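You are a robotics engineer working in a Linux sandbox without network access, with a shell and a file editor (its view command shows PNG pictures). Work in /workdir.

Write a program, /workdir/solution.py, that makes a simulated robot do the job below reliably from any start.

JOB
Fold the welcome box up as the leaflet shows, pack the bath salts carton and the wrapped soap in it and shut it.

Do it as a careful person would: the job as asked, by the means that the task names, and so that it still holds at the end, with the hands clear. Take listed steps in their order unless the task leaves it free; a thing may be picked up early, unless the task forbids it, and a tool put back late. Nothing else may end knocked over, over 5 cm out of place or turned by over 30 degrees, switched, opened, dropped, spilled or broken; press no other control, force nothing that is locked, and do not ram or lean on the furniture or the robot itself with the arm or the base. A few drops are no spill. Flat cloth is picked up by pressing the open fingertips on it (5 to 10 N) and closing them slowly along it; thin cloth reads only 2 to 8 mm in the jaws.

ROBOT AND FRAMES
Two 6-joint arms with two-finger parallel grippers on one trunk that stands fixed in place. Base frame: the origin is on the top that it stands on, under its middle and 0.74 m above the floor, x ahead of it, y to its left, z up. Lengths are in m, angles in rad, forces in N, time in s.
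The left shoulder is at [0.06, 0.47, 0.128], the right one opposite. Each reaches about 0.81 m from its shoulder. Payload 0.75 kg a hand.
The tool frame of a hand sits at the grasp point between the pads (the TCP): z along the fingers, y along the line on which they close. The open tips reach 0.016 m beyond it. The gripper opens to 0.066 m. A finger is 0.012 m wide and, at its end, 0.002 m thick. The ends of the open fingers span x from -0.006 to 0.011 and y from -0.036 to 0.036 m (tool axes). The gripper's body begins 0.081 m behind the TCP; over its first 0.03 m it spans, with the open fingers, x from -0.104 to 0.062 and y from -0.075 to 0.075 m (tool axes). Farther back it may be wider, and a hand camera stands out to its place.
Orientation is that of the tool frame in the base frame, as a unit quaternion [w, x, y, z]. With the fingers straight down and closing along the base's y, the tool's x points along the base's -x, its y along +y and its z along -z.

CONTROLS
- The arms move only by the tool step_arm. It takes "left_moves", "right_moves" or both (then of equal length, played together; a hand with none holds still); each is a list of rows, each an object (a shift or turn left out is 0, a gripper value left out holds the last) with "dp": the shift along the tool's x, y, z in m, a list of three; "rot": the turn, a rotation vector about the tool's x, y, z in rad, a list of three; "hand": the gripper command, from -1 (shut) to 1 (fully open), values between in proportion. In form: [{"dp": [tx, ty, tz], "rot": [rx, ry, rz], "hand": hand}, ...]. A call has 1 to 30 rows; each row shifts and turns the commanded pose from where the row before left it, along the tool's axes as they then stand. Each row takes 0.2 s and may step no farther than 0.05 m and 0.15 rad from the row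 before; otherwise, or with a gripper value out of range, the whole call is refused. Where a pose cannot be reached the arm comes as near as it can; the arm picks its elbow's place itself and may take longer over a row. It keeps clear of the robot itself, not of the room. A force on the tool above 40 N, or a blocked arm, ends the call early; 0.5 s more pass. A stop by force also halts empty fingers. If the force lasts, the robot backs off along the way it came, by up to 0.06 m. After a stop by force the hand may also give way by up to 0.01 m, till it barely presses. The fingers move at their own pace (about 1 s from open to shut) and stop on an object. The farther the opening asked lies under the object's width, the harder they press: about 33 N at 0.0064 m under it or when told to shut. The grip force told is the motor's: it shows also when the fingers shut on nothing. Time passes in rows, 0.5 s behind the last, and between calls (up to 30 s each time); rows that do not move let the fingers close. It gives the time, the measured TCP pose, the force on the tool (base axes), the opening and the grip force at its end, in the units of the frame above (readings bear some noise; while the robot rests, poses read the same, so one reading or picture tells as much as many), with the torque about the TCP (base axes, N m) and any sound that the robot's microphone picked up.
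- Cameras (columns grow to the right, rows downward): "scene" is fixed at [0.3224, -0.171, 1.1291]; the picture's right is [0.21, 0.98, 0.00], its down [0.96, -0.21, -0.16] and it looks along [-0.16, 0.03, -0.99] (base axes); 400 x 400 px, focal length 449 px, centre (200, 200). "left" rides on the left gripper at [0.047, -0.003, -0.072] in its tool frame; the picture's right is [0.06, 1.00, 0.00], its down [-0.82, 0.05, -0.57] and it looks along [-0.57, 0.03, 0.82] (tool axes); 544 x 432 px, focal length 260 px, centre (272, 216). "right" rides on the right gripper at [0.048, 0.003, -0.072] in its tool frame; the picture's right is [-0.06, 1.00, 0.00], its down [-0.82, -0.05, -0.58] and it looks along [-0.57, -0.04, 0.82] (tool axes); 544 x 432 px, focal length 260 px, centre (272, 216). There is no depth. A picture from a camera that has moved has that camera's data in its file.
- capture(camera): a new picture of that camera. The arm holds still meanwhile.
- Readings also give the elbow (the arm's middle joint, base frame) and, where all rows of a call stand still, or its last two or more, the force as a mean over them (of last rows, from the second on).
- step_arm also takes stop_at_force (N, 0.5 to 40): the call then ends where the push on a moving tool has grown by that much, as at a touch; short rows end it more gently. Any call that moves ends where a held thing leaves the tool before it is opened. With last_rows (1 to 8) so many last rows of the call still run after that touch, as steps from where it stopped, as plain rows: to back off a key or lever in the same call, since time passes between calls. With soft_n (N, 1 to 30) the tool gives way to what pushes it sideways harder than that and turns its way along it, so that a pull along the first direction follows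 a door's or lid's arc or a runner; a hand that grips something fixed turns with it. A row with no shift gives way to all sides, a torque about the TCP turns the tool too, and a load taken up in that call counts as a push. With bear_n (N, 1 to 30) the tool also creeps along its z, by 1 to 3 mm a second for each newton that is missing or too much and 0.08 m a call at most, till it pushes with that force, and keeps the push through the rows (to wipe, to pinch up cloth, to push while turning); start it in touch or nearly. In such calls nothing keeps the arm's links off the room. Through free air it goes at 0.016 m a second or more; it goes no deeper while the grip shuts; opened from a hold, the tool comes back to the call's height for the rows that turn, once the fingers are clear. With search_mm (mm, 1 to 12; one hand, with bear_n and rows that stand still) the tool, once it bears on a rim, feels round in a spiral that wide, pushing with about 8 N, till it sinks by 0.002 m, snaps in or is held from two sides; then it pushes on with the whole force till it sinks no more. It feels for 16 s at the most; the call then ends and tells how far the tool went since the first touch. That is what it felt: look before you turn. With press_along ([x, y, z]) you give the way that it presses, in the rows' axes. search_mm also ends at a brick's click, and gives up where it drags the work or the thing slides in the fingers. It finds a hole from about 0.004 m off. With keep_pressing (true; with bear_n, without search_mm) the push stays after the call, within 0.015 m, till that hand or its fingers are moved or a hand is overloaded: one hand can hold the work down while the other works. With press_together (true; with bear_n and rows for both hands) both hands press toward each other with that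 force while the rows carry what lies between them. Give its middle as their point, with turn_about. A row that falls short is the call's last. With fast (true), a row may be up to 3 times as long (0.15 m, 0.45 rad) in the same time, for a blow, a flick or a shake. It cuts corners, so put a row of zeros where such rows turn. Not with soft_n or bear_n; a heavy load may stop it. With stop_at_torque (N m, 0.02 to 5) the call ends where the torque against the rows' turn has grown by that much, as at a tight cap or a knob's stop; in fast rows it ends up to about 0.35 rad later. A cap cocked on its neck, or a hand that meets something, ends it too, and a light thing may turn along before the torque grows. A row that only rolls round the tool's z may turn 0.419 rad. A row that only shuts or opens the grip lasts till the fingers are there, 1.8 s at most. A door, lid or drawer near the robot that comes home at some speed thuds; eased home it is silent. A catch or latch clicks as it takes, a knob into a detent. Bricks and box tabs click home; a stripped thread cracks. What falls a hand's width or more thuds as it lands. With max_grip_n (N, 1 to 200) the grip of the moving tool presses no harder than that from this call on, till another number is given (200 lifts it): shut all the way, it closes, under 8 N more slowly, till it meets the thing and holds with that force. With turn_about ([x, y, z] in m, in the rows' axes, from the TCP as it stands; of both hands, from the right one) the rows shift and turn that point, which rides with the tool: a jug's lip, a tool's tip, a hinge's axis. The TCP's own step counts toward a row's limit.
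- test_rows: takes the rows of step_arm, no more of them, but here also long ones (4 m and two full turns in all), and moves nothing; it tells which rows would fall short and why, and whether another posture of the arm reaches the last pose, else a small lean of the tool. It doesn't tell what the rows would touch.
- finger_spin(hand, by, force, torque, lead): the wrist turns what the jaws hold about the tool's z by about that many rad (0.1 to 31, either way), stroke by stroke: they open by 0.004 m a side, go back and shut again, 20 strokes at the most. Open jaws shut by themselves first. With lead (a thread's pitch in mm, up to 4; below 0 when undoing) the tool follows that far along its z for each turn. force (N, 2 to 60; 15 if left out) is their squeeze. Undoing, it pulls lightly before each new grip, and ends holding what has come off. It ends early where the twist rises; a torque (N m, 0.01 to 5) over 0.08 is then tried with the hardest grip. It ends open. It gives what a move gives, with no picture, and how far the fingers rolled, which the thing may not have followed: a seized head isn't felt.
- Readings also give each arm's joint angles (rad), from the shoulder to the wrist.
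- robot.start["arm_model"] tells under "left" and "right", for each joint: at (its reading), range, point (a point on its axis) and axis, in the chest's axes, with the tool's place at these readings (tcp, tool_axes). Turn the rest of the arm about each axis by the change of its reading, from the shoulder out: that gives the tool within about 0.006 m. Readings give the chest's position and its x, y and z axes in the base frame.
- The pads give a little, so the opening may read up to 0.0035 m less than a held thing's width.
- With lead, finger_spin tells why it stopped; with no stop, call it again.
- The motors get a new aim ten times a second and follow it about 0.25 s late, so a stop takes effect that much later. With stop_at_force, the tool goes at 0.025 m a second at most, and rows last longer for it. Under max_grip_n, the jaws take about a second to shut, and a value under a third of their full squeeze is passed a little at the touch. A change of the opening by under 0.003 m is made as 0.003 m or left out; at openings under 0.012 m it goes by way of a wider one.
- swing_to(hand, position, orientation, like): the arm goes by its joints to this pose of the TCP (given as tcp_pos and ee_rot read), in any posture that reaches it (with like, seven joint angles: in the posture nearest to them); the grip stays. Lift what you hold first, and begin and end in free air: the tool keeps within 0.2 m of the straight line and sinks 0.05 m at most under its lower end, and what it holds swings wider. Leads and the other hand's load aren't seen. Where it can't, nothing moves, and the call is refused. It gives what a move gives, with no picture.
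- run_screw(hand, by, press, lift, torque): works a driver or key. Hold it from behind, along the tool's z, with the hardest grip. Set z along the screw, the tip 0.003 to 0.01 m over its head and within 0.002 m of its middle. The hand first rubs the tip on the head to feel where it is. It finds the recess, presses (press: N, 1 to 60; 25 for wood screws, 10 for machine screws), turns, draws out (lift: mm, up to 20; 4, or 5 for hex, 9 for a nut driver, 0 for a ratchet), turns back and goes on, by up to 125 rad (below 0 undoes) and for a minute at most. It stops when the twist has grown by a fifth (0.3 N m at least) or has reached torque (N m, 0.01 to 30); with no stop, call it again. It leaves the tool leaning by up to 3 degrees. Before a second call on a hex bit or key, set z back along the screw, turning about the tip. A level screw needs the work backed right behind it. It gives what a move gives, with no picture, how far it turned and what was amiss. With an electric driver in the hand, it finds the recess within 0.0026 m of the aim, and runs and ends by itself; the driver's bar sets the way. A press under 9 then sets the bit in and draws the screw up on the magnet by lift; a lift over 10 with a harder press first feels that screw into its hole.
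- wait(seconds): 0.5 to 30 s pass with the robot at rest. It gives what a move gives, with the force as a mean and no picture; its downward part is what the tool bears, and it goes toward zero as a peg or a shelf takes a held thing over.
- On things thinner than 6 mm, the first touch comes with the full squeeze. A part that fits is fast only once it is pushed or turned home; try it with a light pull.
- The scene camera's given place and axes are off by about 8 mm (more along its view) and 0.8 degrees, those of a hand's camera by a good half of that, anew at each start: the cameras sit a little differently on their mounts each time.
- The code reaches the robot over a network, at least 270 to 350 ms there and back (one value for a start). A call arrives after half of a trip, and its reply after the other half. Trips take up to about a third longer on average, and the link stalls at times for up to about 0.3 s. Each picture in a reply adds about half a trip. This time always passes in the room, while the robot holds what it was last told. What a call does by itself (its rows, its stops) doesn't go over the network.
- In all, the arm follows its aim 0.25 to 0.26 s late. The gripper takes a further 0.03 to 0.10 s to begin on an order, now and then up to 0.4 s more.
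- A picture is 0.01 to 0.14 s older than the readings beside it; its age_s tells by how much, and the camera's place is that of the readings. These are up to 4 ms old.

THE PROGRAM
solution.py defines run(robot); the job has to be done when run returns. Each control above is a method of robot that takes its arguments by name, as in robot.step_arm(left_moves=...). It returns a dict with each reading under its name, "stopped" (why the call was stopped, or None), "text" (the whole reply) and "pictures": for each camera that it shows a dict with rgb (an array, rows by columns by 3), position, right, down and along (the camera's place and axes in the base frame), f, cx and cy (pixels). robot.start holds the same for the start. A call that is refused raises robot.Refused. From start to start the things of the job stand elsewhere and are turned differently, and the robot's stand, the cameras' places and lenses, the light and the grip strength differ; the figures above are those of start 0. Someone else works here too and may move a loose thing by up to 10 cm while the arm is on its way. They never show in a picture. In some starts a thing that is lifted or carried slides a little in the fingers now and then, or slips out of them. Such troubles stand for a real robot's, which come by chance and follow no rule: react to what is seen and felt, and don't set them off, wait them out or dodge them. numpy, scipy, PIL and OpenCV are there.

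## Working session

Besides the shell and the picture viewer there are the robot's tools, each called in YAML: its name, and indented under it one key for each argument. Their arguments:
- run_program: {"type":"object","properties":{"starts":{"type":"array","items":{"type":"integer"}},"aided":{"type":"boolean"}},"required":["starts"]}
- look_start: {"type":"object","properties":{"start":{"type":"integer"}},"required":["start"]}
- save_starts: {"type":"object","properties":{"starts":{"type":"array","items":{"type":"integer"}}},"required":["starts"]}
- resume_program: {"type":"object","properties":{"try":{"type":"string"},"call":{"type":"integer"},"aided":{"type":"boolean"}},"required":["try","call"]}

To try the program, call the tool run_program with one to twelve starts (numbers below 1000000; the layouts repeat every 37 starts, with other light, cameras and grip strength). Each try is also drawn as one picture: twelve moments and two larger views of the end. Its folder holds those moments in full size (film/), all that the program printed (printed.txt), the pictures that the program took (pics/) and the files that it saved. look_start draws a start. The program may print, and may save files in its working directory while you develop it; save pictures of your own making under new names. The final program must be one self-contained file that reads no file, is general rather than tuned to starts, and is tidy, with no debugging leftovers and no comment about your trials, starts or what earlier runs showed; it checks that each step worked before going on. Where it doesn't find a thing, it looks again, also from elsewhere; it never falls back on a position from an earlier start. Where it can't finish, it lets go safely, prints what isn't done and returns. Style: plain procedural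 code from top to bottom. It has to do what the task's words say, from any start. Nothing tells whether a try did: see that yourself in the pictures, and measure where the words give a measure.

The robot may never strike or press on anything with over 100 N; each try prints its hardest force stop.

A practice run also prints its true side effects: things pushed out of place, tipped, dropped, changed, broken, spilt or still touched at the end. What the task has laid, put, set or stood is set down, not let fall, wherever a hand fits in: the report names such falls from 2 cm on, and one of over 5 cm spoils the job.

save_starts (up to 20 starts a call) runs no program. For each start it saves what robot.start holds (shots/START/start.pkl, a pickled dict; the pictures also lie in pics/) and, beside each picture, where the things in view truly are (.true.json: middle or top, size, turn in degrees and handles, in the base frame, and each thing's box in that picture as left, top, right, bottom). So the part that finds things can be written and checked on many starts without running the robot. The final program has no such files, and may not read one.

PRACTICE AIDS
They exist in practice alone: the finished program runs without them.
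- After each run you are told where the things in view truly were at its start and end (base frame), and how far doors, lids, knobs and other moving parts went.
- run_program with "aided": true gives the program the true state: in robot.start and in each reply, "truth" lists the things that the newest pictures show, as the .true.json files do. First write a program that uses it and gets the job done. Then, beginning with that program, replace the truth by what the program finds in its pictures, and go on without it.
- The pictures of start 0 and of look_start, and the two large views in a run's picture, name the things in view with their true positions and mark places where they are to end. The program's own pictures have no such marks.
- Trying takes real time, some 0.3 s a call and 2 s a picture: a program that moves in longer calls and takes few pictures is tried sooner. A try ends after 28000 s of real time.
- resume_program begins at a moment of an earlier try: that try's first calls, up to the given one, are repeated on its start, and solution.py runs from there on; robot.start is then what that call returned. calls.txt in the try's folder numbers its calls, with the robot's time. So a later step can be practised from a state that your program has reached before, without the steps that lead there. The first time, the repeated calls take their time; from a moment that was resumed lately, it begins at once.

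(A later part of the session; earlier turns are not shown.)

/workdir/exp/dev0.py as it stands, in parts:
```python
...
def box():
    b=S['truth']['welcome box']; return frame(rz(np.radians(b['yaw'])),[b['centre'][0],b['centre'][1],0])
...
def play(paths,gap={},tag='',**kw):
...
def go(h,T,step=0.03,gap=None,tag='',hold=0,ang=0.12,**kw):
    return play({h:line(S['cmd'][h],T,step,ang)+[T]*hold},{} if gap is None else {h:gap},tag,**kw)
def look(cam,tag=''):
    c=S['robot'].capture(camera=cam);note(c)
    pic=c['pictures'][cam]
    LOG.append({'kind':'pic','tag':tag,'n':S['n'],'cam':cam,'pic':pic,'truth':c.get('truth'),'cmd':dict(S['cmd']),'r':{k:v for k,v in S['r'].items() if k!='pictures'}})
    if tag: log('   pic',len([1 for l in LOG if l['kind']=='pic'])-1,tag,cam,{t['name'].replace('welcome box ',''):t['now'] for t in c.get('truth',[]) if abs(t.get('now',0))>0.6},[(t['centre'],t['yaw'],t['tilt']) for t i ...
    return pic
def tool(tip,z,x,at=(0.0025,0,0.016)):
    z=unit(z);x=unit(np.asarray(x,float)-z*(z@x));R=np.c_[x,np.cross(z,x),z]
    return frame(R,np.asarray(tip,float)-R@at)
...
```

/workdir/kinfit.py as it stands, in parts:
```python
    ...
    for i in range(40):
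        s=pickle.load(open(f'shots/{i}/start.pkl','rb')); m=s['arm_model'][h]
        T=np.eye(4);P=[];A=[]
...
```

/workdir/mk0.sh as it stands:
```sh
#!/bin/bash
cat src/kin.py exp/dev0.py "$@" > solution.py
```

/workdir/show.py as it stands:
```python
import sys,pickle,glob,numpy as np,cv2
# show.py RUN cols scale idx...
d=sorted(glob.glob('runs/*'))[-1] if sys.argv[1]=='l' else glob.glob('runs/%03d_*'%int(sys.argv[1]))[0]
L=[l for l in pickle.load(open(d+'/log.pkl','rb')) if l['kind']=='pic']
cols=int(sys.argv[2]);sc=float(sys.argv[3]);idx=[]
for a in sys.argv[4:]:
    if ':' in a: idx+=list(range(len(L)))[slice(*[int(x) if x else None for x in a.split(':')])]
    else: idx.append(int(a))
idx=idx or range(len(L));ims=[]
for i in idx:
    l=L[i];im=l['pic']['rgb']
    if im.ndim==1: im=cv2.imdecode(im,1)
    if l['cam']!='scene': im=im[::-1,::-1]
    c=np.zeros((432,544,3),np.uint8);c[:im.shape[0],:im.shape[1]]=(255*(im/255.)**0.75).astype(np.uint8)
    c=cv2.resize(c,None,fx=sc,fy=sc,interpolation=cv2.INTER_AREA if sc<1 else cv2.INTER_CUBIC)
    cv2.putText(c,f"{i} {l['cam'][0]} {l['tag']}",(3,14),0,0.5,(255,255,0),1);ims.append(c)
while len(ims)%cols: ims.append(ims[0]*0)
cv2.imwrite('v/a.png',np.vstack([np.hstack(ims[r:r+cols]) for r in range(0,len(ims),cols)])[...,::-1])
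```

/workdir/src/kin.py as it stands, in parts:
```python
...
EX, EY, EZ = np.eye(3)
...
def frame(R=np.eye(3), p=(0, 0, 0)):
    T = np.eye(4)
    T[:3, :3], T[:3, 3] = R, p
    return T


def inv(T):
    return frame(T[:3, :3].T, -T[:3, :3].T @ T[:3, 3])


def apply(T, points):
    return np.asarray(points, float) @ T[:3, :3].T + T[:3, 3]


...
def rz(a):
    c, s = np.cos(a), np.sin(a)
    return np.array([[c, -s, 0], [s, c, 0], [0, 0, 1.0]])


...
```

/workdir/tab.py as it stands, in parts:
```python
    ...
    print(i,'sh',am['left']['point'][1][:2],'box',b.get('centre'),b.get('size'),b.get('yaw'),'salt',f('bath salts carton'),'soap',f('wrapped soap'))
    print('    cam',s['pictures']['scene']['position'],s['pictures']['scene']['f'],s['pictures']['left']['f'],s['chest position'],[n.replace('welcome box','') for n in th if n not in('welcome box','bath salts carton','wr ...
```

run_program:
  starts: [12]
  aided: true

```text
start 12: the program ran to its end; ended at 71 s after 53 calls; force stops 3, the hardest at 40 N; side effects: none; picture: runs/006_start12/film.png
truly, at the start (base frame, m): welcome box middle [0.215, 0.034, 0.001], turned 98.0 degrees; bath salts carton middle [0.115, -0.314, 0.009], turned -32.0 degrees; welcome box inside top [0.212, 0.034, 0.002], turned 98.0 degrees; wrapped soap middle [0.015, -0.176, 0.009], turned -127.0 degrees; welcome box left inner wall middle [0.24, -0.14, 0.001], turned to 0.0 degrees (shut 90.0, open 0.0); welcome box left wall top middle [0.236, -0.11, 0.001], turned to 0.0 degrees (shut 90.0, open 0.0); welcome box left outer wall middle [0.231, -0.079, 0.001], turned to -0.0 degrees (shut 90.0, open 0.0); welcome box right inner wall middle [0.191, 0.208, 0.001], turned to 0.0 degrees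 (shut 90.0, open 0.0); welcome box left front ear middle [0.313, -0.061, 0.001], turned to -0.0 degrees (shut 90.0, open 0.0); welcome box right front ear middle [0.283, 0.153, 0.001], turned to -0.0 degrees (shut 90.0, open 0.0); welcome box left back ear middle [0.148, -0.084, 0.001], turned to 0.0 degrees (shut 90.0, open 0.0); welcome box right wall top middle [0.195, 0.178, 0.001], turned to 0.0 degrees (shut 90.0, open 0.0)
truly, at the end (base frame, m): welcome box middle [0.212, 0.04, 0.001], turned 97.0 degrees; bath salts carton middle [0.115, -0.314, 0.009], turned -32.0 degrees; welcome box inside top [0.208, 0.039, 0.002], turned 97.0 degrees; wrapped soap middle [0.015, -0.176, 0.009], turned -127.0 degrees; welcome box left inner wall middle [0.235, -0.134, 0.001], turned to -0.0 degrees (shut 90.0, open 0.0); welcome box front wall middle [0.295, 0.051, 0.001], turned to 0.1 degrees (shut 90.0, open 0.0); welcome box back wall middle [0.128, 0.029, 0.001], turned to -0.0 degrees (shut 90.0, open 0.0); welcome box left wall top middle [0.231, -0.104, 0.001], turned to -0.0 degrees (shut 90.0, open 0.0); welcome box right outer wall middle [0.197, 0.153, 0.001], turned to 0.0 degrees (shut 90.0, open 0.0); welcome box left outer wall middle [0.227, -0.074, 0.001], turned to 0.0 degrees (shut 90.0, open 0.0); welcome box right front ear middle [0.28, 0.158, 0.001], turned to 0.0 degrees (shut 90.0, open 0.0); welcome box right back ear middle [0.116, 0.136, 0.001], turned to 0.0 degrees (shut 90.0, open 0.0); welcome box left front ear middle [0.308, -0.057, 0.001], turned to -0.0 degrees (shut 90.0, open 0.0); welcome box right wall top middle [0.193, 0.184, 0.001], turned to -0.0 degrees (shut 90.0, open 0.0); welcome box left back ear middle [0.144,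 -0.078, 0.001], turned to 0.0 degrees (shut 90.0, open 0.0); welcome box right inner wall middle [0.189, 0.214, 0.001], turned to -0.0 degrees (shut 90.0, open 0.0)
truly, parts that move: welcome box left inner wall turns from 90 (shut) to 0 (open) degrees: 0 at the start, 0 to 0 on the way, -0 at the end; welcome box left wall top turns from 90 (shut) to 0 (open) degrees: 0 at the start, 0 to 0 on the way, -0 at the end; welcome box left outer wall turns from 90 (shut) to 0 (open) degrees: -0 at the start, -0 to 0.1 on the way, 0 at the end; welcome box right inner wall turns from 90 (shut) to 0 (open) degrees: 0 at the start, 0 to 0 on the way, -0 at the end; welcome box left front ear turns from 90 (shut) to 0 (open) degrees: -0 at the start, -0 to -0 on the way, -0 at the end; welcome box right front ear turns from 90 (shut) to 0 (open) degrees: -0 at the start, -0 to -0 on the way, 0 at the end; welcome box left back ear turns from 90 (shut) to 0 (open) degrees: 0 at the start, 0 to 0 on the way, 0 at the end; welcome box right wall top turns from 90 (shut) to 0 (open) degrees: 0 at the start, 0 to 0 on the way, -0 at the end
```

```bash
cd /workdir; cat runs/006*/log.txt; python3 show.py l 4 0.7 1 2 4 5 8 9 11 12 15 16 18 19
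```

```text
2 hold l p [216.5  50.3  24.3] err [ 4.3 -3.8 16.1] 1.6deg F [-3.4, 9.8, 29.3] gap 0.066 0.1
3 over r p [ 244.8 -159.8   60. ] err [ 0.8 -5.7 -1.5] 0.9deg F [-1.6, -2.1, 0.2] gap 0.066 0.0
4 down r p [ 247.5 -153.3   21.8] err [3.5 0.8 4.3] 0.6deg F [0.5, -2.3, 9.9] gap 0.066 0.1
5 in r p [ 248.5 -152.9   21.3] err [ 5.9 -8.7  3.8] 1.6deg F [-3.9, -12.8, 18.4] gap 0.066 0.5
6 in r p [ 249.  -152.7   21. ] err [  7.1 -13.5   3.5] 2.5deg F [-6.3, -19.0, 22.0] gap 0.066 0.2
7 in r p [ 249.7 -152.2   20.7] err [  8.5 -17.9   3.2] 3.6deg F [-8.1, -24.7, 25.2] gap 0.066 0.4
8 in r p [ 250.1 -150.2   20.7] err [  9.6 -20.9   3.2] 3.9deg F [-0.2, 1.1, 1.7] gap 0.0658 0.0
8   ! ['stopped in row 3 (right hand): the force on the tool passed its limit at 40 N (the readings are from after the stop); the commanded pose is now the measured one']
   pic 0 t10 in left {} [([0.217, 0.03, 0.001], 98.0, 0)]
   pic 1 in right {} [([0.217, 0.03, 0.001], 98.0, 0)]
9 up r p [ 240.  -132.6   25.4] err [-0.3 -4.3 -0.1] 0.4deg F [-1.6, -2.6, 0.1] gap 0.066 0.1
   pic 2 up right {} [([0.217, 0.03, 0.001], 98.0, 0)]
10 up r p [ 239.7 -129.7   28.5] err [-0.4 -3.3 -5. ] 0.6deg F [-1.2, -1.5, -1.2] gap 0.066 0.1
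   pic 3 up right {} [([0.217, 0.03, 0.001], 98.0, 0)]
11 up r p [ 237.5 -126.    34.4] err [-1.9 -4.6 -9.1] 1.2deg F [0.1, 0.9, -3.3] gap 0.066 0.1
   pic 4 up right {} [([0.217, 0.03, 0.001], 98.0, 0)]
   pic 5 up left {} [([0.217, 0.03, 0.001], 98.0, 0)]
   pic 6 off right {} [([0.217, 0.03, 0.001], 98.0, 0)]
13 over r p [ 245.5 -162.    67.6] err [ 0.3  1.1 -2.8] 0.6deg F [3.4, 1.6, 0.2] gap 0.066 0.1
14 down r p [ 246.3 -161.1   31.3] err [1.1 2.  4.9] 0.7deg F [0.1, -1.9, 4.6] gap 0.066 0.1
15 in r p [ 247.4 -160.5   31.4] err [ 3.6 -7.3  5. ] 2.1deg F [-7.0, -19.1, 21.4] gap 0.066 0.1
16 in r p [ 248.3 -159.2   31.7] err [  5.2 -10.9   5.3] 2.7deg F [-8.6, -23.4, 24.0] gap 0.066 0.1
17 in r p [ 249.  -157.3   31.4] err [  6.6 -14.    5. ] 3.0deg F [0.6, -3.0, 5.7] gap 0.066 0.1
17   ! ['stopped in row 2 (right hand): the force on the tool passed its limit at 40 N (the readings are from after the stop); the commanded pose is now the measured one']
18 in r p [ 249.9 -152.    31.4] err [  8.1 -13.6   5. ] 3.3deg F [-0.3, -2.3, 6.6] gap 0.066 0.2
18   ! ['stopped in row 9 (right hand): the force on the tool passed its limit at 40 N (the readings are from after the stop); the commanded pose is now the measured one']
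   pic 7 t30 in left {} [([0.217, 0.03, 0.001], 98.0, 0)]
   pic 8 in right {} [([0.217, 0.03, 0.001], 98.0, 0)]
19 up r p [ 239.9 -139.9   34.4] err [-1.7 -2.5  0. ] 0.2deg F [-1.2, -1.1, 1.3] gap 0.066 0.0
   pic 9 up right {} [([0.216, 0.031, 0.001], 98.0, 0)]
20 up r p [ 239.8 -139.    35.9] err [-1.5 -3.6 -6.5] 0.7deg F [-0.1, -1.0, -1.5] gap 0.066 0.1
   pic 10 up right {} [([0.216, 0.031, 0.001], 98.0, 0)]
21 up r p [ 238.7 -134.2   44.3] err [-1.9 -3.7 -8.1] 1.1deg F [-1.2, -0.4, -3.3] gap 0.066 0.0
   pic 11 up right {} [([0.216, 0.031, 0.001], 98.0, 0)]
   pic 12 up left {} [([0.216, 0.031, 0.001], 98.0, 0)]
   pic 13 off right {} [([0.216, 0.031, 0.001], 98.0, 0)]
23 over r p [ 249.1 -176.    78.9] err [1.8 1.7 2.7] 1.2deg F [-0.2, 0.1, 1.5] gap 0.066 0.0
24 down r p [ 248.9 -175.5   37.3] err [1.6 2.2 5.1] 0.9deg F [-2.7, -4.9, 8.0] gap 0.0655 0.1
25 in r p [ 250.6 -173.6   37.1] err [ 4.7 -5.8  4.9] 1.3deg F [-6.0, -16.1, 17.6] gap 0.0651 0.1
26 in r p [ 251.7 -170.3   37.3] err [ 6.5 -7.4  5.1] 1.9deg F [-4.4, -17.5, 17.7] gap 0.0651 0.0
27 in r p [ 252.  -165.6   37.4] err [ 7.5 -7.7  5.2] 1.9deg F [-3.7, -17.6, 17.7] gap 0.0651 0.1
28 in r p [ 250.4 -157.1   37.4] err [ 6.6 -4.1  5.2] 1.3deg F [-0.6, -8.2, 11.6] gap 0.0653 0.0
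   pic 14 t55 in left {} [([0.214, 0.036, 0.001], 98.0, 0)]
   pic 15 in right {} [([0.214, 0.037, 0.001], 98.0, 0)]
29 up r p [ 243.9 -154.2   37.5] err [ 0.2 -2.2 -2.7] 0.5deg F [0.1, -0.3, 0.4] gap 0.0658 0.0
   pic 16 up right {} [([0.212, 0.039, 0.001], 97.0, 0)]
30 up r p [ 241.  -152.7   43.1] err [-2.4 -2.7 -5.1] 0.9deg F [0.1, -1.4, -2.5] gap 0.066 0.1
   pic 17 up right {} [([0.212, 0.04, 0.001], 97.0, 0)]
31 up r p [ 239.3 -147.5   53.2] err [-3.4 -2.4 -5. ] 1.0deg F [-0.4, -0.5, -2.1] gap 0.066 0.1
   pic 18 up right {} [([0.212, 0.04, 0.001], 97.0, 0)]
   pic 19 up left {} [([0.212, 0.04, 0.001], 97.0, 0)]
   pic 20 off right {} [([0.212, 0.04, 0.001], 97.0, 0)]
```

View /workdir/v/a.png

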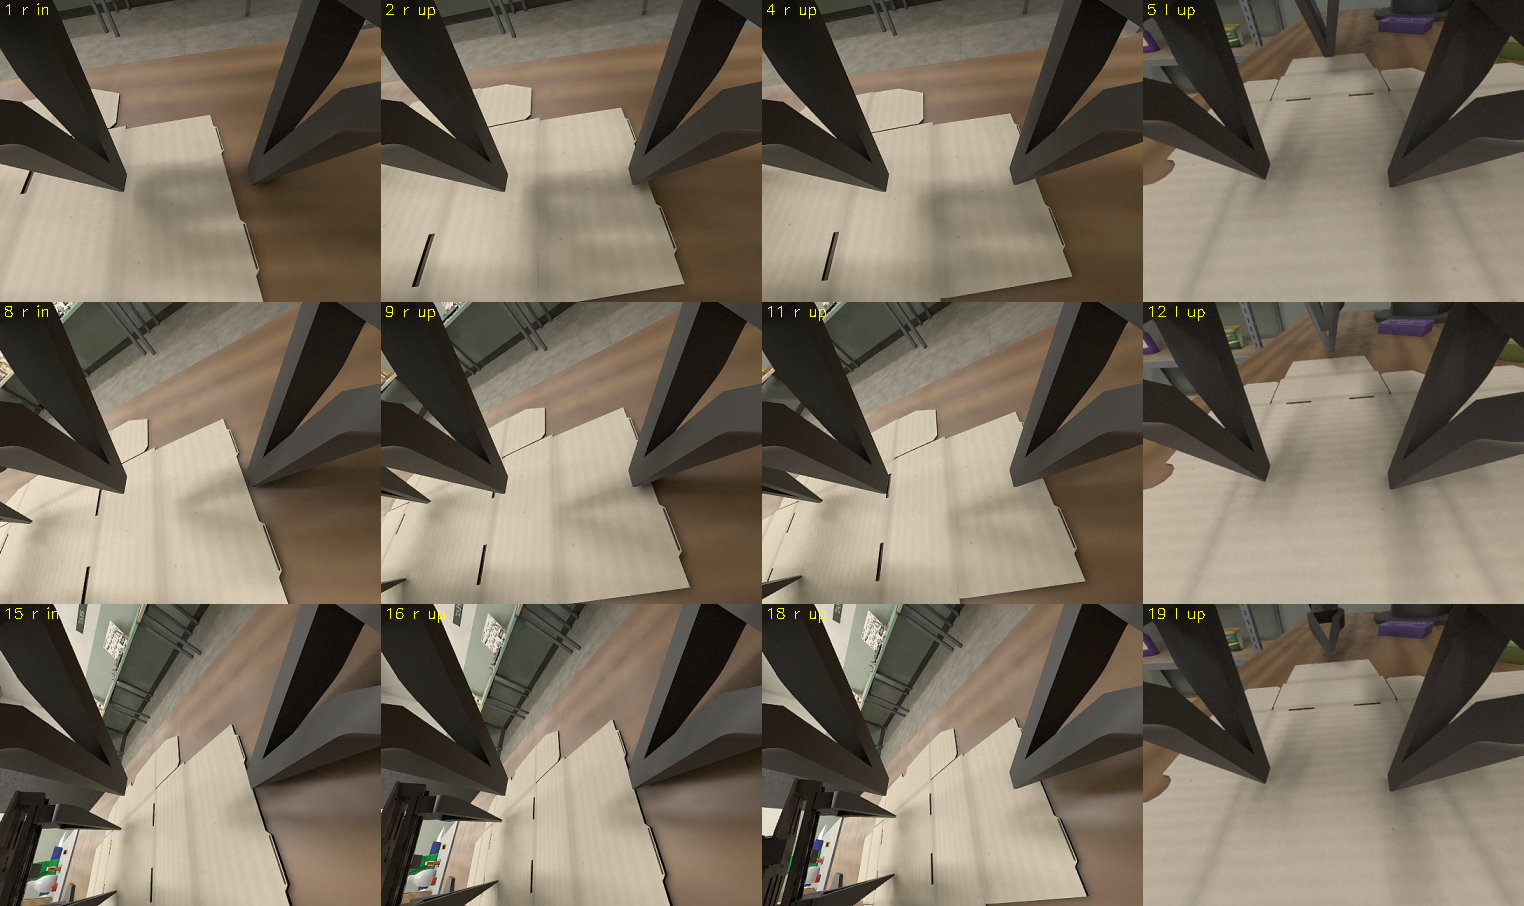

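```bash
cd /workdir; cat >> exp/dev0.py <<'E'
def lean(deg,az): # fingers point down, tips lean toward azimuth az
    a=np.radians(deg);b=np.radians(az);return np.array([np.sin(a)*np.cos(b),np.sin(a)*np.sin(b),-np.cos(a)])
E
cat > exp/e3.py <<'E'
def peel(h,pivot,out,xdir,grip,press,name):
    B=box();out=np.array(out,float)
    y=np.cross(-EZ,xdir);s=np.sign(y@out)   # outer finger is at s*y
    def P(tilt,z,half=0.033):
        a=np.radians(tilt);zz=-EZ*np.cos(a)+out*np.sin(a)
        return B@tool([pivot[0],pivot[1],z],zz,np.array(xdir,float),at=(0.0025,-s*half,0.016))
    go(h,P(-4,0.04),gap=0.066,tag=name+' over');go(h,P(-4,0.002-press),0.01,tag='down');look(h,'down')
    play({h:[S['cmd'][h]]*5},{h:0},'shut',max_grip_n=grip);look(h,'shut')
    t0=-4
    for t in [4,12,25,40]:
        play({h:[P(a,0.002-press) for a in np.arange(t0+2,t+1,2)]},tag='roll%d'%t);t0=t;look(h,'roll%d'%t)
    play({h:[S['cmd'][h]]*3},{h:0.066},'open')
    go(h,P(40,0.05),0.01);go(h,P(0,0.09));look(h,'off')
def main(robot):
    peel('right',[-0.143,0],[-1,0,0],[0,1,0],5,0.006,'Linner')
    peel('right',[-0.078,-0.08],[-1,0,0],[0,1,0],8,0.008,'LFear')
    go('right',tool([0.25,-0.25,0.15],[0,0,-1],[-1,-1,0]))
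    peel('left',[0.143,0],[1,0,0],[0,1,0],3,0.006,'Rinner')
    peel('left',[0.04,-0.052],[0,-1,0],[1,0,0],8,0.008,'front')
E
./mk0.sh exp/e3.py
```

```text
(no output)
```

run_program:
  starts: [12]
  aided: true

```text
start 12: the program ran to its end; ended at 124 s after 69 calls; force stops 1, the hardest at 43 N; side effects: none; picture: runs/007_start12/film.png
truly, at the start (base frame, m): welcome box middle [0.215, 0.034, 0.001], turned 98.0 degrees; bath salts carton middle [0.115, -0.314, 0.009], turned -32.0 degrees; welcome box inside top [0.212, 0.034, 0.002], turned 98.0 degrees; wrapped soap middle [0.015, -0.176, 0.009], turned -127.0 degrees; welcome box left inner wall middle [0.24, -0.14, 0.001], turned to 0.0 degrees (shut 90.0, open 0.0); welcome box left wall top middle [0.236, -0.11, 0.001], turned to 0.0 degrees (shut 90.0, open 0.0); welcome box left outer wall middle [0.231, -0.079, 0.001], turned to -0.0 degrees (shut 90.0, open 0.0); welcome box right inner wall middle [0.191, 0.208, 0.001], turned to 0.0 degrees (shut 90.0, open 0.0); welcome box left front ear middle [0.313, -0.061, 0.001], turned to -0.0 degrees (shut 90.0, open 0.0); welcome box right front ear middle [0.283, 0.153, 0.001], turned to -0.0 degrees (shut 90.0, open 0.0); welcome box left back ear middle [0.148, -0.084, 0.001], turned to 0.0 degrees (shut 90.0, open 0.0); welcome box right wall top middle [0.195, 0.178, 0.001], turned to 0.0 degrees (shut 90.0, open 0.0)
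truly, at the end (base frame, m): welcome box middle [0.231, -0.017, 0.001], turned 92.0 degrees; bath salts carton middle [0.115, -0.314, 0.009], turned -32.0 degrees; welcome box inside top [0.227, -0.017, 0.002], turned 92.0 degrees; wrapped soap middle [0.012, -0.181, 0.009], turned -126.0 degrees; welcome box front wall middle [0.315, -0.015, 0.001], turned to 0.2 degrees (shut 90.0, open 0.0); welcome box right front ear middle [0.311, 0.093, 0.001], turned to 0.1 degrees (shut 90.0, open 0.0); welcome box right outer wall middle [0.228, 0.097, 0.001], turned to 0.0 degrees (shut 90.0, open 0.0); welcome box right wall top middle [0.227, 0.128, 0.001], turned to -0.4 degrees (shut 90.0, open 0.0); welcome box left inner wall middle [0.236, -0.193, 0.001], turned to 0.1 degrees (shut 90.0, open 0.0); welcome box left front ear middle [0.317, -0.123, 0.001], turned to 0.3 degrees (shut 90.0, open 0.0); welcome box left wall top middle [0.235, -0.162, 0.001], turned to 0.5 degrees (shut 90.0, open 0.0); welcome box right inner wall middle [0.227, 0.158, 0.001], turned to 0.4 degrees (shut 90.0, open 0.0); welcome box back wall middle [0.147, -0.019, 0.001], turned to -0.0 degrees (shut 90.0, open 0.0); welcome box left outer wall middle [0.234, -0.132, 0.001], turned to 0.0 degrees (shut 90.0, open 0.0); welcome box right back ear middle [0.146, 0.089, 0.001], turned to 0.1 degrees (shut 90.0, open 0.0); welcome box left back ear middle [0.151, -0.127, 0.001], turned to 0.0 degrees (shut 90.0, open 0.0)
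truly, parts that move: welcome box left inner wall turns from 90 (shut) to 0 (open) degrees: 0 at the start, 0 to 0.5 on the way, 0.1 at the end; welcome box left wall top turns from 90 (shut) to 0 (open) degrees: 0 at the start, -0.5 to 1 on the way, 0.5 at the end; welcome box left outer wall turns from 90 (shut) to 0 (open) degrees: -0 at the start, -0.1 to 0.3 on the way, 0 at the end; welcome box right inner wall turns from 90 (shut) to 0 (open) degrees: 0 at the start, 0 to 0.7 on the way, 0.4 at the end; welcome box left front ear turns from 90 (shut) to 0 (open) degrees: -0 at the start, -0 to 0.3 on the way, 0.3 at the end; welcome box right front ear turns from 90 (shut) to 0 (open) degrees: -0 at the start, -0 to 0.1 on the way, 0.1 at the end; welcome box left back ear turns from 90 (shut) to 0 (open) degrees: 0 at the start, 0 to 0 on the way, 0 at the end; welcome box right wall top turns from 90 (shut) to 0 (open) degrees: 0 at the start, -0.6 to 0 on the way, -0.4 at the end
```

```bash
cd /workdir; cat runs/007*/log.txt; python3 show.py l 4 0.7 0 1 4 6 7 8 11 13 14 15 18 20 21 22 25 27
```

```text
1 Linner over r p [ 241.8 -144.8   53.3] err [-0.3 -3.8 -0.4] 0.9deg F [-1.4, -2.3, 0.5] gap 0.066 0.1
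2 down r p [ 245.  -140.1   18.4] err [2.9 0.9 8.7] 0.8deg F [-3.6, -5.2, 22.8] gap 0.066 0.1
   pic 0 down right {} [([0.215, 0.034, 0.001], 98.0, 0)]
3 shut r p [ 245.4 -141.7   18.4] err [ 3.3 -0.7  8.7] 0.8deg F [-4.1, -7.5, 24.6] gap 0.063 3.1
   pic 1 shut right {} [([0.215, 0.034, 0.001], 98.0, 0)]
4 roll4 r p [ 244.  -135.6   19.3] err [2.2 3.2 5. ] 1.1deg F [-0.4, 0.0, 5.6] gap 0.0437 0.9
   pic 2 roll4 right {} [([0.216, 0.029, 0.001], 98.0, 0)]
5 roll12 r p [ 241.9 -136.2   19.3] err [ 0.5 -0.3  0.8] 0.6deg F [-1.9, -3.3, 1.2] gap 0.0069 0.0
   pic 3 roll12 right {} [([0.218, 0.011, 0.001], 97.0, 0)]
6 roll25 r p [ 242.1 -133.5   22.3] err [ 1.4 -2.8 -1.7] 0.6deg F [-1.9, -3.9, 0.5] gap 0.0 5.5
   pic 4 roll25 right {} [([0.218, 0.011, 0.001], 97.0, 0)]
7 roll40 r p [ 241.3 -124.9   26.6] err [ 1.8 -2.2 -2.6] 0.3deg F [-0.8, -4.4, 0.2] gap 0.0 5.4
   pic 5 roll40 right {} [([0.218, 0.011, 0.001], 97.0, 0)]
8 open r p [ 244.1 -128.6   35.7] err [ 4.6 -5.9  6.5] 1.1deg F [-1.9, -7.5, 15.5] gap 0.0633 0.0
   pic 6 off right {'left wall top': 1.0} [([0.219, 0.021, 0.001], 97.0, 0)]
11 LFear over r p [312.4 -84.3  50.1] err [-2.1 -4.2 -3.6] 1.4deg F [-2.0, -2.9, 0.3] gap 0.0658 0.2
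12 down r p [316.3 -78.5  18.2] err [ 1.8  1.6 10.5] 0.8deg F [-3.8, -3.9, 20.5] gap 0.066 1.6
   pic 7 down right {'left wall top': 1.0} [([0.219, 0.021, 0.001], 97.0, 0)]
13 shut r p [317.6 -84.3  17.8] err [ 3.1 -4.2 10.1] 1.3deg F [-7.3, -11.2, 22.7] gap 0.0538 4.9
   pic 8 shut right {'left wall top': 1.0} [([0.219, 0.021, 0.001], 97.0, 0)]
14 roll4 r p [318.  -75.   18.9] err [3.7 2.9 6.6] 1.5deg F [-0.1, -1.1, 9.2] gap 0.0389 1.4
   pic 9 roll4 right {'left wall top': 1.0} [([0.219, 0.019, 0.001], 97.0, 0)]
15 roll12 r p [314.3 -73.   18.8] err [0.4 2.1 2.3] 0.7deg F [-1.4, -1.3, 3.5] gap 0.0078 0.5
   pic 10 roll12 right {'left wall top': 0.9} [([0.219, 0.004, 0.001], 96.0, 0)]
16 roll25 r p [314.5 -71.6  18.5] err [ 1.2 -1.8 -3.5] 0.4deg F [-1.8, -4.7, -0.1] gap 0.0007 0.2
   pic 11 roll25 right {'left wall top': 0.9} [([0.219, 0.003, 0.001], 96.0, 0)]
17 roll40 r p [313.6 -62.9  22.8] err [ 1.3 -1.1 -4.4] 0.5deg F [-2.5, -6.6, 0.4] gap 0.0007 0.0
   pic 12 roll40 right {'left wall top': 0.9} [([0.219, 0.003, 0.001], 96.0, 0)]
18 open r p [318.6 -65.   35.7] err [ 6.3 -3.2  8.5] 0.9deg F [0.8, -0.3, 14.5] gap 0.0637 0.1
   pic 13 off right {'left wall top': 0.8} [([0.222, 0.017, 0.001], 96.0, 0)]
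22 Rinner over l p [208.1 197.7  53.1] err [ 2.1  4.4 -0.6] 0.8deg F [-0.6, 1.6, 1.2] gap 0.066 0.1
23 down l p [209.9 194.   20.3] err [ 3.9  0.7 10.6] 1.0deg F [-0.6, -0.3, 6.1] gap 0.066 0.0
23   ! ['stopped in row 5 (left hand): the force on the tool passed its limit at 43 N (the readings are from after the stop); the commanded pose is now the measured one']
   pic 14 down left {'left wall top': 0.8} [([0.222, 0.017, 0.001], 96.0, 0)]
24 shut l p [209.3 195.1  20.8] err [-0.6  1.1  0.5] 0.5deg F [-0.2, 1.1, -1.1] gap 0.0002 0.0
   pic 15 shut left {'left wall top': 0.8} [([0.223, -0.007, 0.001], 92.0, 0)]
25 roll4 l p [208.2 192.6  19.9] err [2.  1.5 5.6] 0.6deg F [-0.9, 5.0, 10.8] gap 0.0 0.1
   pic 16 roll4 left {'left wall top': 0.8} [([0.223, -0.007, 0.001], 92.0, 0)]
26 roll12 l p [207.  190.7  20.1] err [0.5 2.4 1.6] 0.5deg F [-0.5, 2.8, 0.3] gap 0.0002 0.0
   pic 17 roll12 left {'left wall top': 0.8} [([0.223, -0.007, 0.001], 92.0, 0)]
27 roll25 l p [207.2 184.   26.1] err [0.1 1.  2.1] 0.3deg F [-1.1, 2.7, 0.7] gap 0.0002 0.0
   pic 18 roll25 left {'left wall top': 0.8} [([0.223, -0.007, 0.001], 92.0, 0)]
28 roll40 l p [207.5 176.1  30.8] err [-0.4  1.1  1.6] 0.3deg F [-1.2, 3.4, 0.6] gap 0.0002 0.1
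   pic 19 roll40 left {'left wall top': 0.8} [([0.223, -0.007, 0.001], 92.0, 0)]
29 open l p [208.8 178.7  37.3] err [0.9 3.7 8.1] 0.8deg F [-3.6, 8.7, 15.5] gap 0.0635 0.0
   pic 20 off left {'left wall top': 0.8} [([0.223, -0.012, 0.001], 92.0, 0)]
32 front over l p [305.4  29.9  53.8] err [-2.3  1.4  0.1] 0.4deg F [-2.8, 4.3, -0.2] gap 0.066 0.1
33 down l p [307.4  25.4  21.1] err [-0.3 -3.1 13.4] 1.1deg F [-1.1, 3.9, 17.6] gap 0.066 0.0
   pic 21 down left {'left wall top': 0.8} [([0.223, -0.012, 0.001], 92.0, 0)]
34 shut l p [306.3  24.1  21.5] err [-1.4 -4.4 13.8] 1.3deg F [-2.5, 3.6, 17.1] gap 0.0596 7.9
   pic 22 shut left {'left wall top': 0.7} [([0.225, -0.013, 0.001], 92.0, 0)]
35 roll4 l p [301.3  23.   23. ] err [-4.1 -5.4 10.7] 1.2deg F [-1.9, 0.8, 9.5] gap 0.046 0.7
   pic 23 roll4 left {} [([0.23, -0.016, 0.001], 91.0, 0)]
36 roll12 l p [297.7  23.6  19.9] err [-4.9 -4.7  3.4] 0.7deg F [-1.4, 0.3, 0.7] gap 0.0103 0.1
   pic 24 roll12 left {} [([0.24, -0.019, 0.001], 91.0, 0)]
37 roll25 l p [300.5  30.5  15.1] err [ 3.2  2.4 -6.9] 1.1deg F [2.5, -4.0, -0.9] gap 0.0 12.3
   pic 25 roll25 left {} [([0.237, -0.019, 0.001], 91.0, 0)]
38 roll40 l p [289.6  27.   22.7] err [ 0.4 -0.8 -4.5] 0.3deg F [1.0, -2.3, -1.6] gap 0.0 13.1
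   pic 26 roll40 left {} [([0.237, -0.019, 0.001], 91.0, 0)]
39 open l p [299.2  28.7  33.4] err [10.   0.9  6.2] 1.2deg F [3.4, 1.5, 7.2] gap 0.0649 0.1
   pic 27 off left {} [([0.231, -0.017, 0.001], 92.0, 0)]
```

View /workdir/v/a.png

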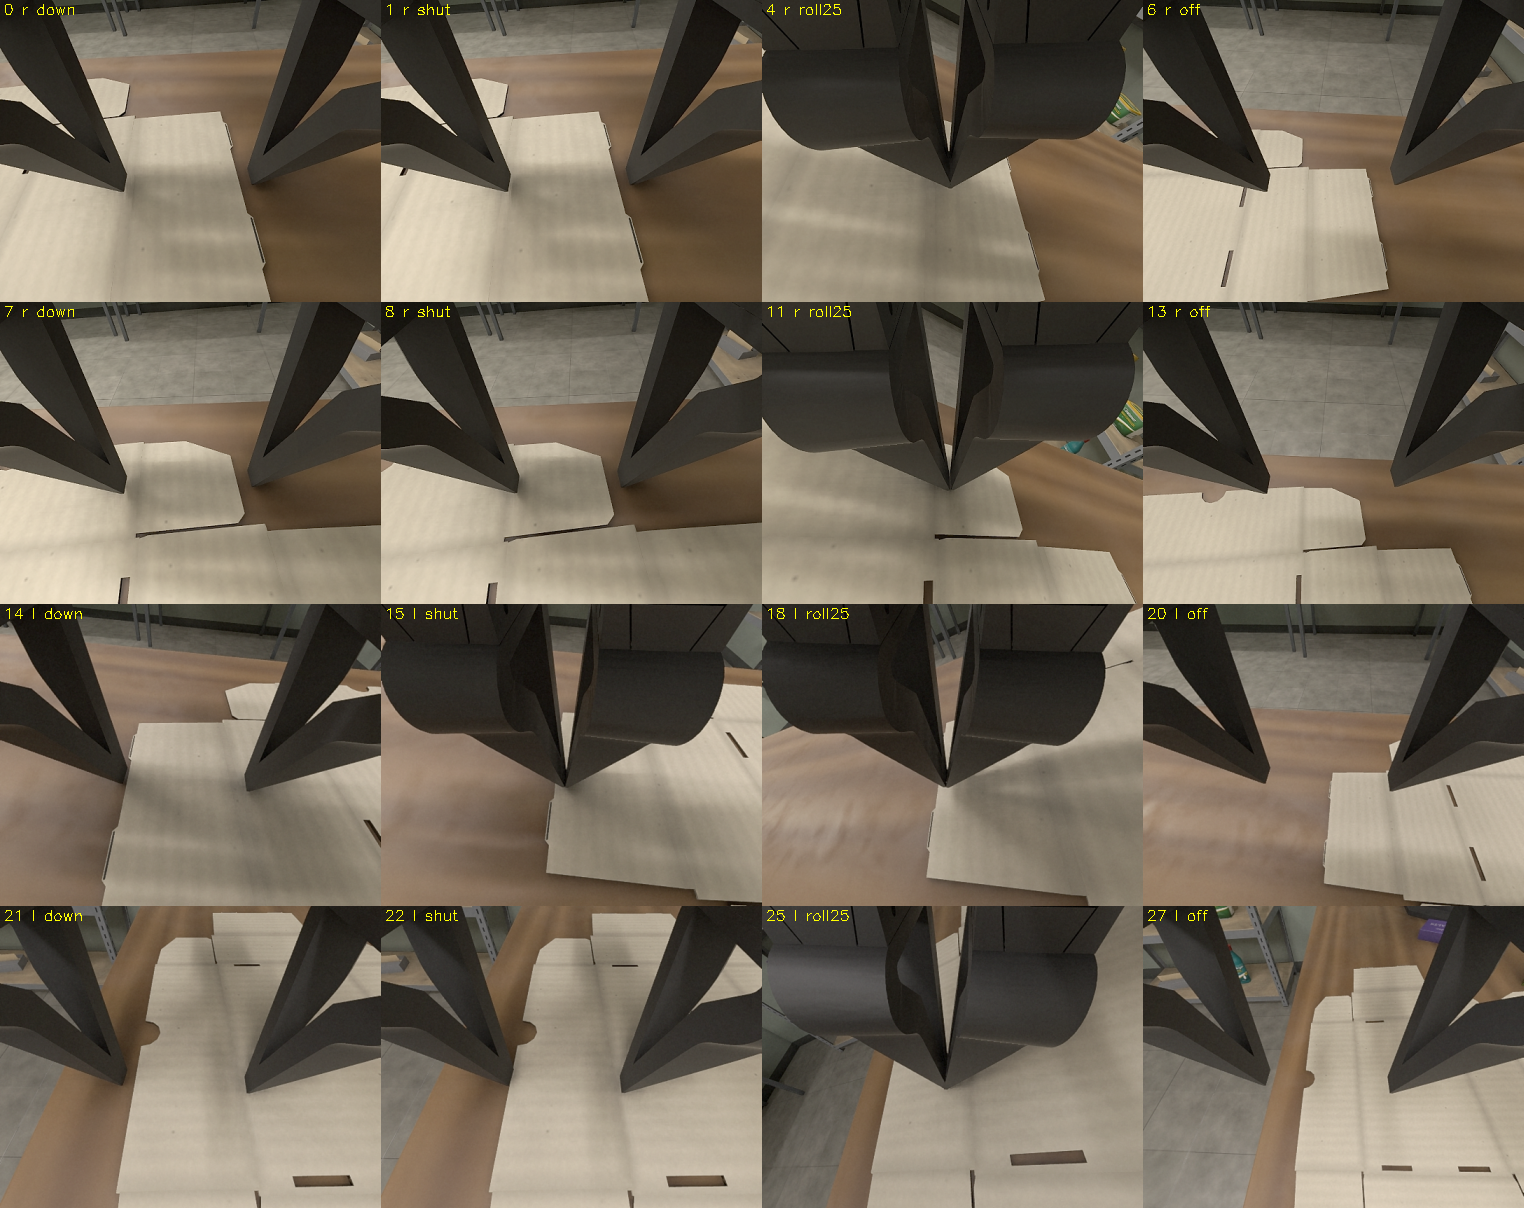

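```bash
cd /workdir; cat > rect0.py <<'E'
import pickle,sys,json
sys.path.insert(0,'src')
from kin import *
def cam(p): return frame(np.c_[p['right'],p['down'],p['along']],p['position'])
def proj(p,T,P):
    q=apply(inv(T),P);return np.c_[p['cx']+p['f']*q[:,0]/q[:,2]-0.5,p['cy']+p['f']*q[:,1]/q[:,2]-0.5]
xs=np.arange(-0.22,0.22,0.0003);ys=np.arange(0.29,-0.13,-0.0003)
X,Y=np.meshgrid(xs,ys);G=np.c_[X.ravel(),Y.ravel(),0*X.ravel()+0.0016]
ims=[]
for i in [1,26,18,32,14,24,35,29,36,11]:
    s=pickle.load(open(f'shots/{i}/start.pkl','rb'));p=s['pictures']['scene']
    b=json.load(open(f'shots/{i}/pics/000_scene.true.json'))['things'][0]
    B=frame(rz(np.radians(b['yaw'])),[*b['centre'][:2],0])
    uv=proj(p,cam(p),apply(B,G)).astype(np.float32).reshape(*X.shape,2)
    im=cv2.remap(p['rgb'],uv[...,0],uv[...,1],cv2.INTER_CUBIC).astype(np.float32)[...,1];im/=np.median(im[900:1050,600:850])
    if ims:
        W=np.eye(3,dtype=np.float32)
        sm=lambda a:cv2.resize(np.clip(a,0.5,0.9),None,fx=.25,fy=.25,interpolation=cv2.INTER_AREA)
        for g in (31,11,3): _,W=cv2.findTransformECC(sm(ims[0]),sm(im),W,cv2.MOTION_HOMOGRAPHY,(3,100,1e-6),None,g)
        K=np.diag([4,4,1.]);im=cv2.warpPerspective(im,K@W@np.linalg.inv(K),im.shape[::-1],flags=cv2.WARP_INVERSE_MAP|1)
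    ims.append(im)
m=np.median(ims,0);o=cv2.cvtColor(np.clip((m-0.3)*280,0,255).astype(np.uint8),cv2.COLOR_GRAY2BGR)
for x in np.arange(-0.2,0.21,0.02):
    u=int((x+0.22)/0.0003);o[::4,u]=(255,0,0);cv2.putText(o,'%d'%round(x*1000),(u,12),0,0.45,(0,255,255))
for y in np.arange(-0.12,0.29,0.02):
    v=int((0.29-y)/0.0003);o[v,::4]=(255,0,0);cv2.putText(o,'%d'%round(y*1000),(0,v),0,0.45,(0,255,255))
cv2.imwrite('v/a.png',o)
E
python3 rect0.py
```

```text
(no output)
```

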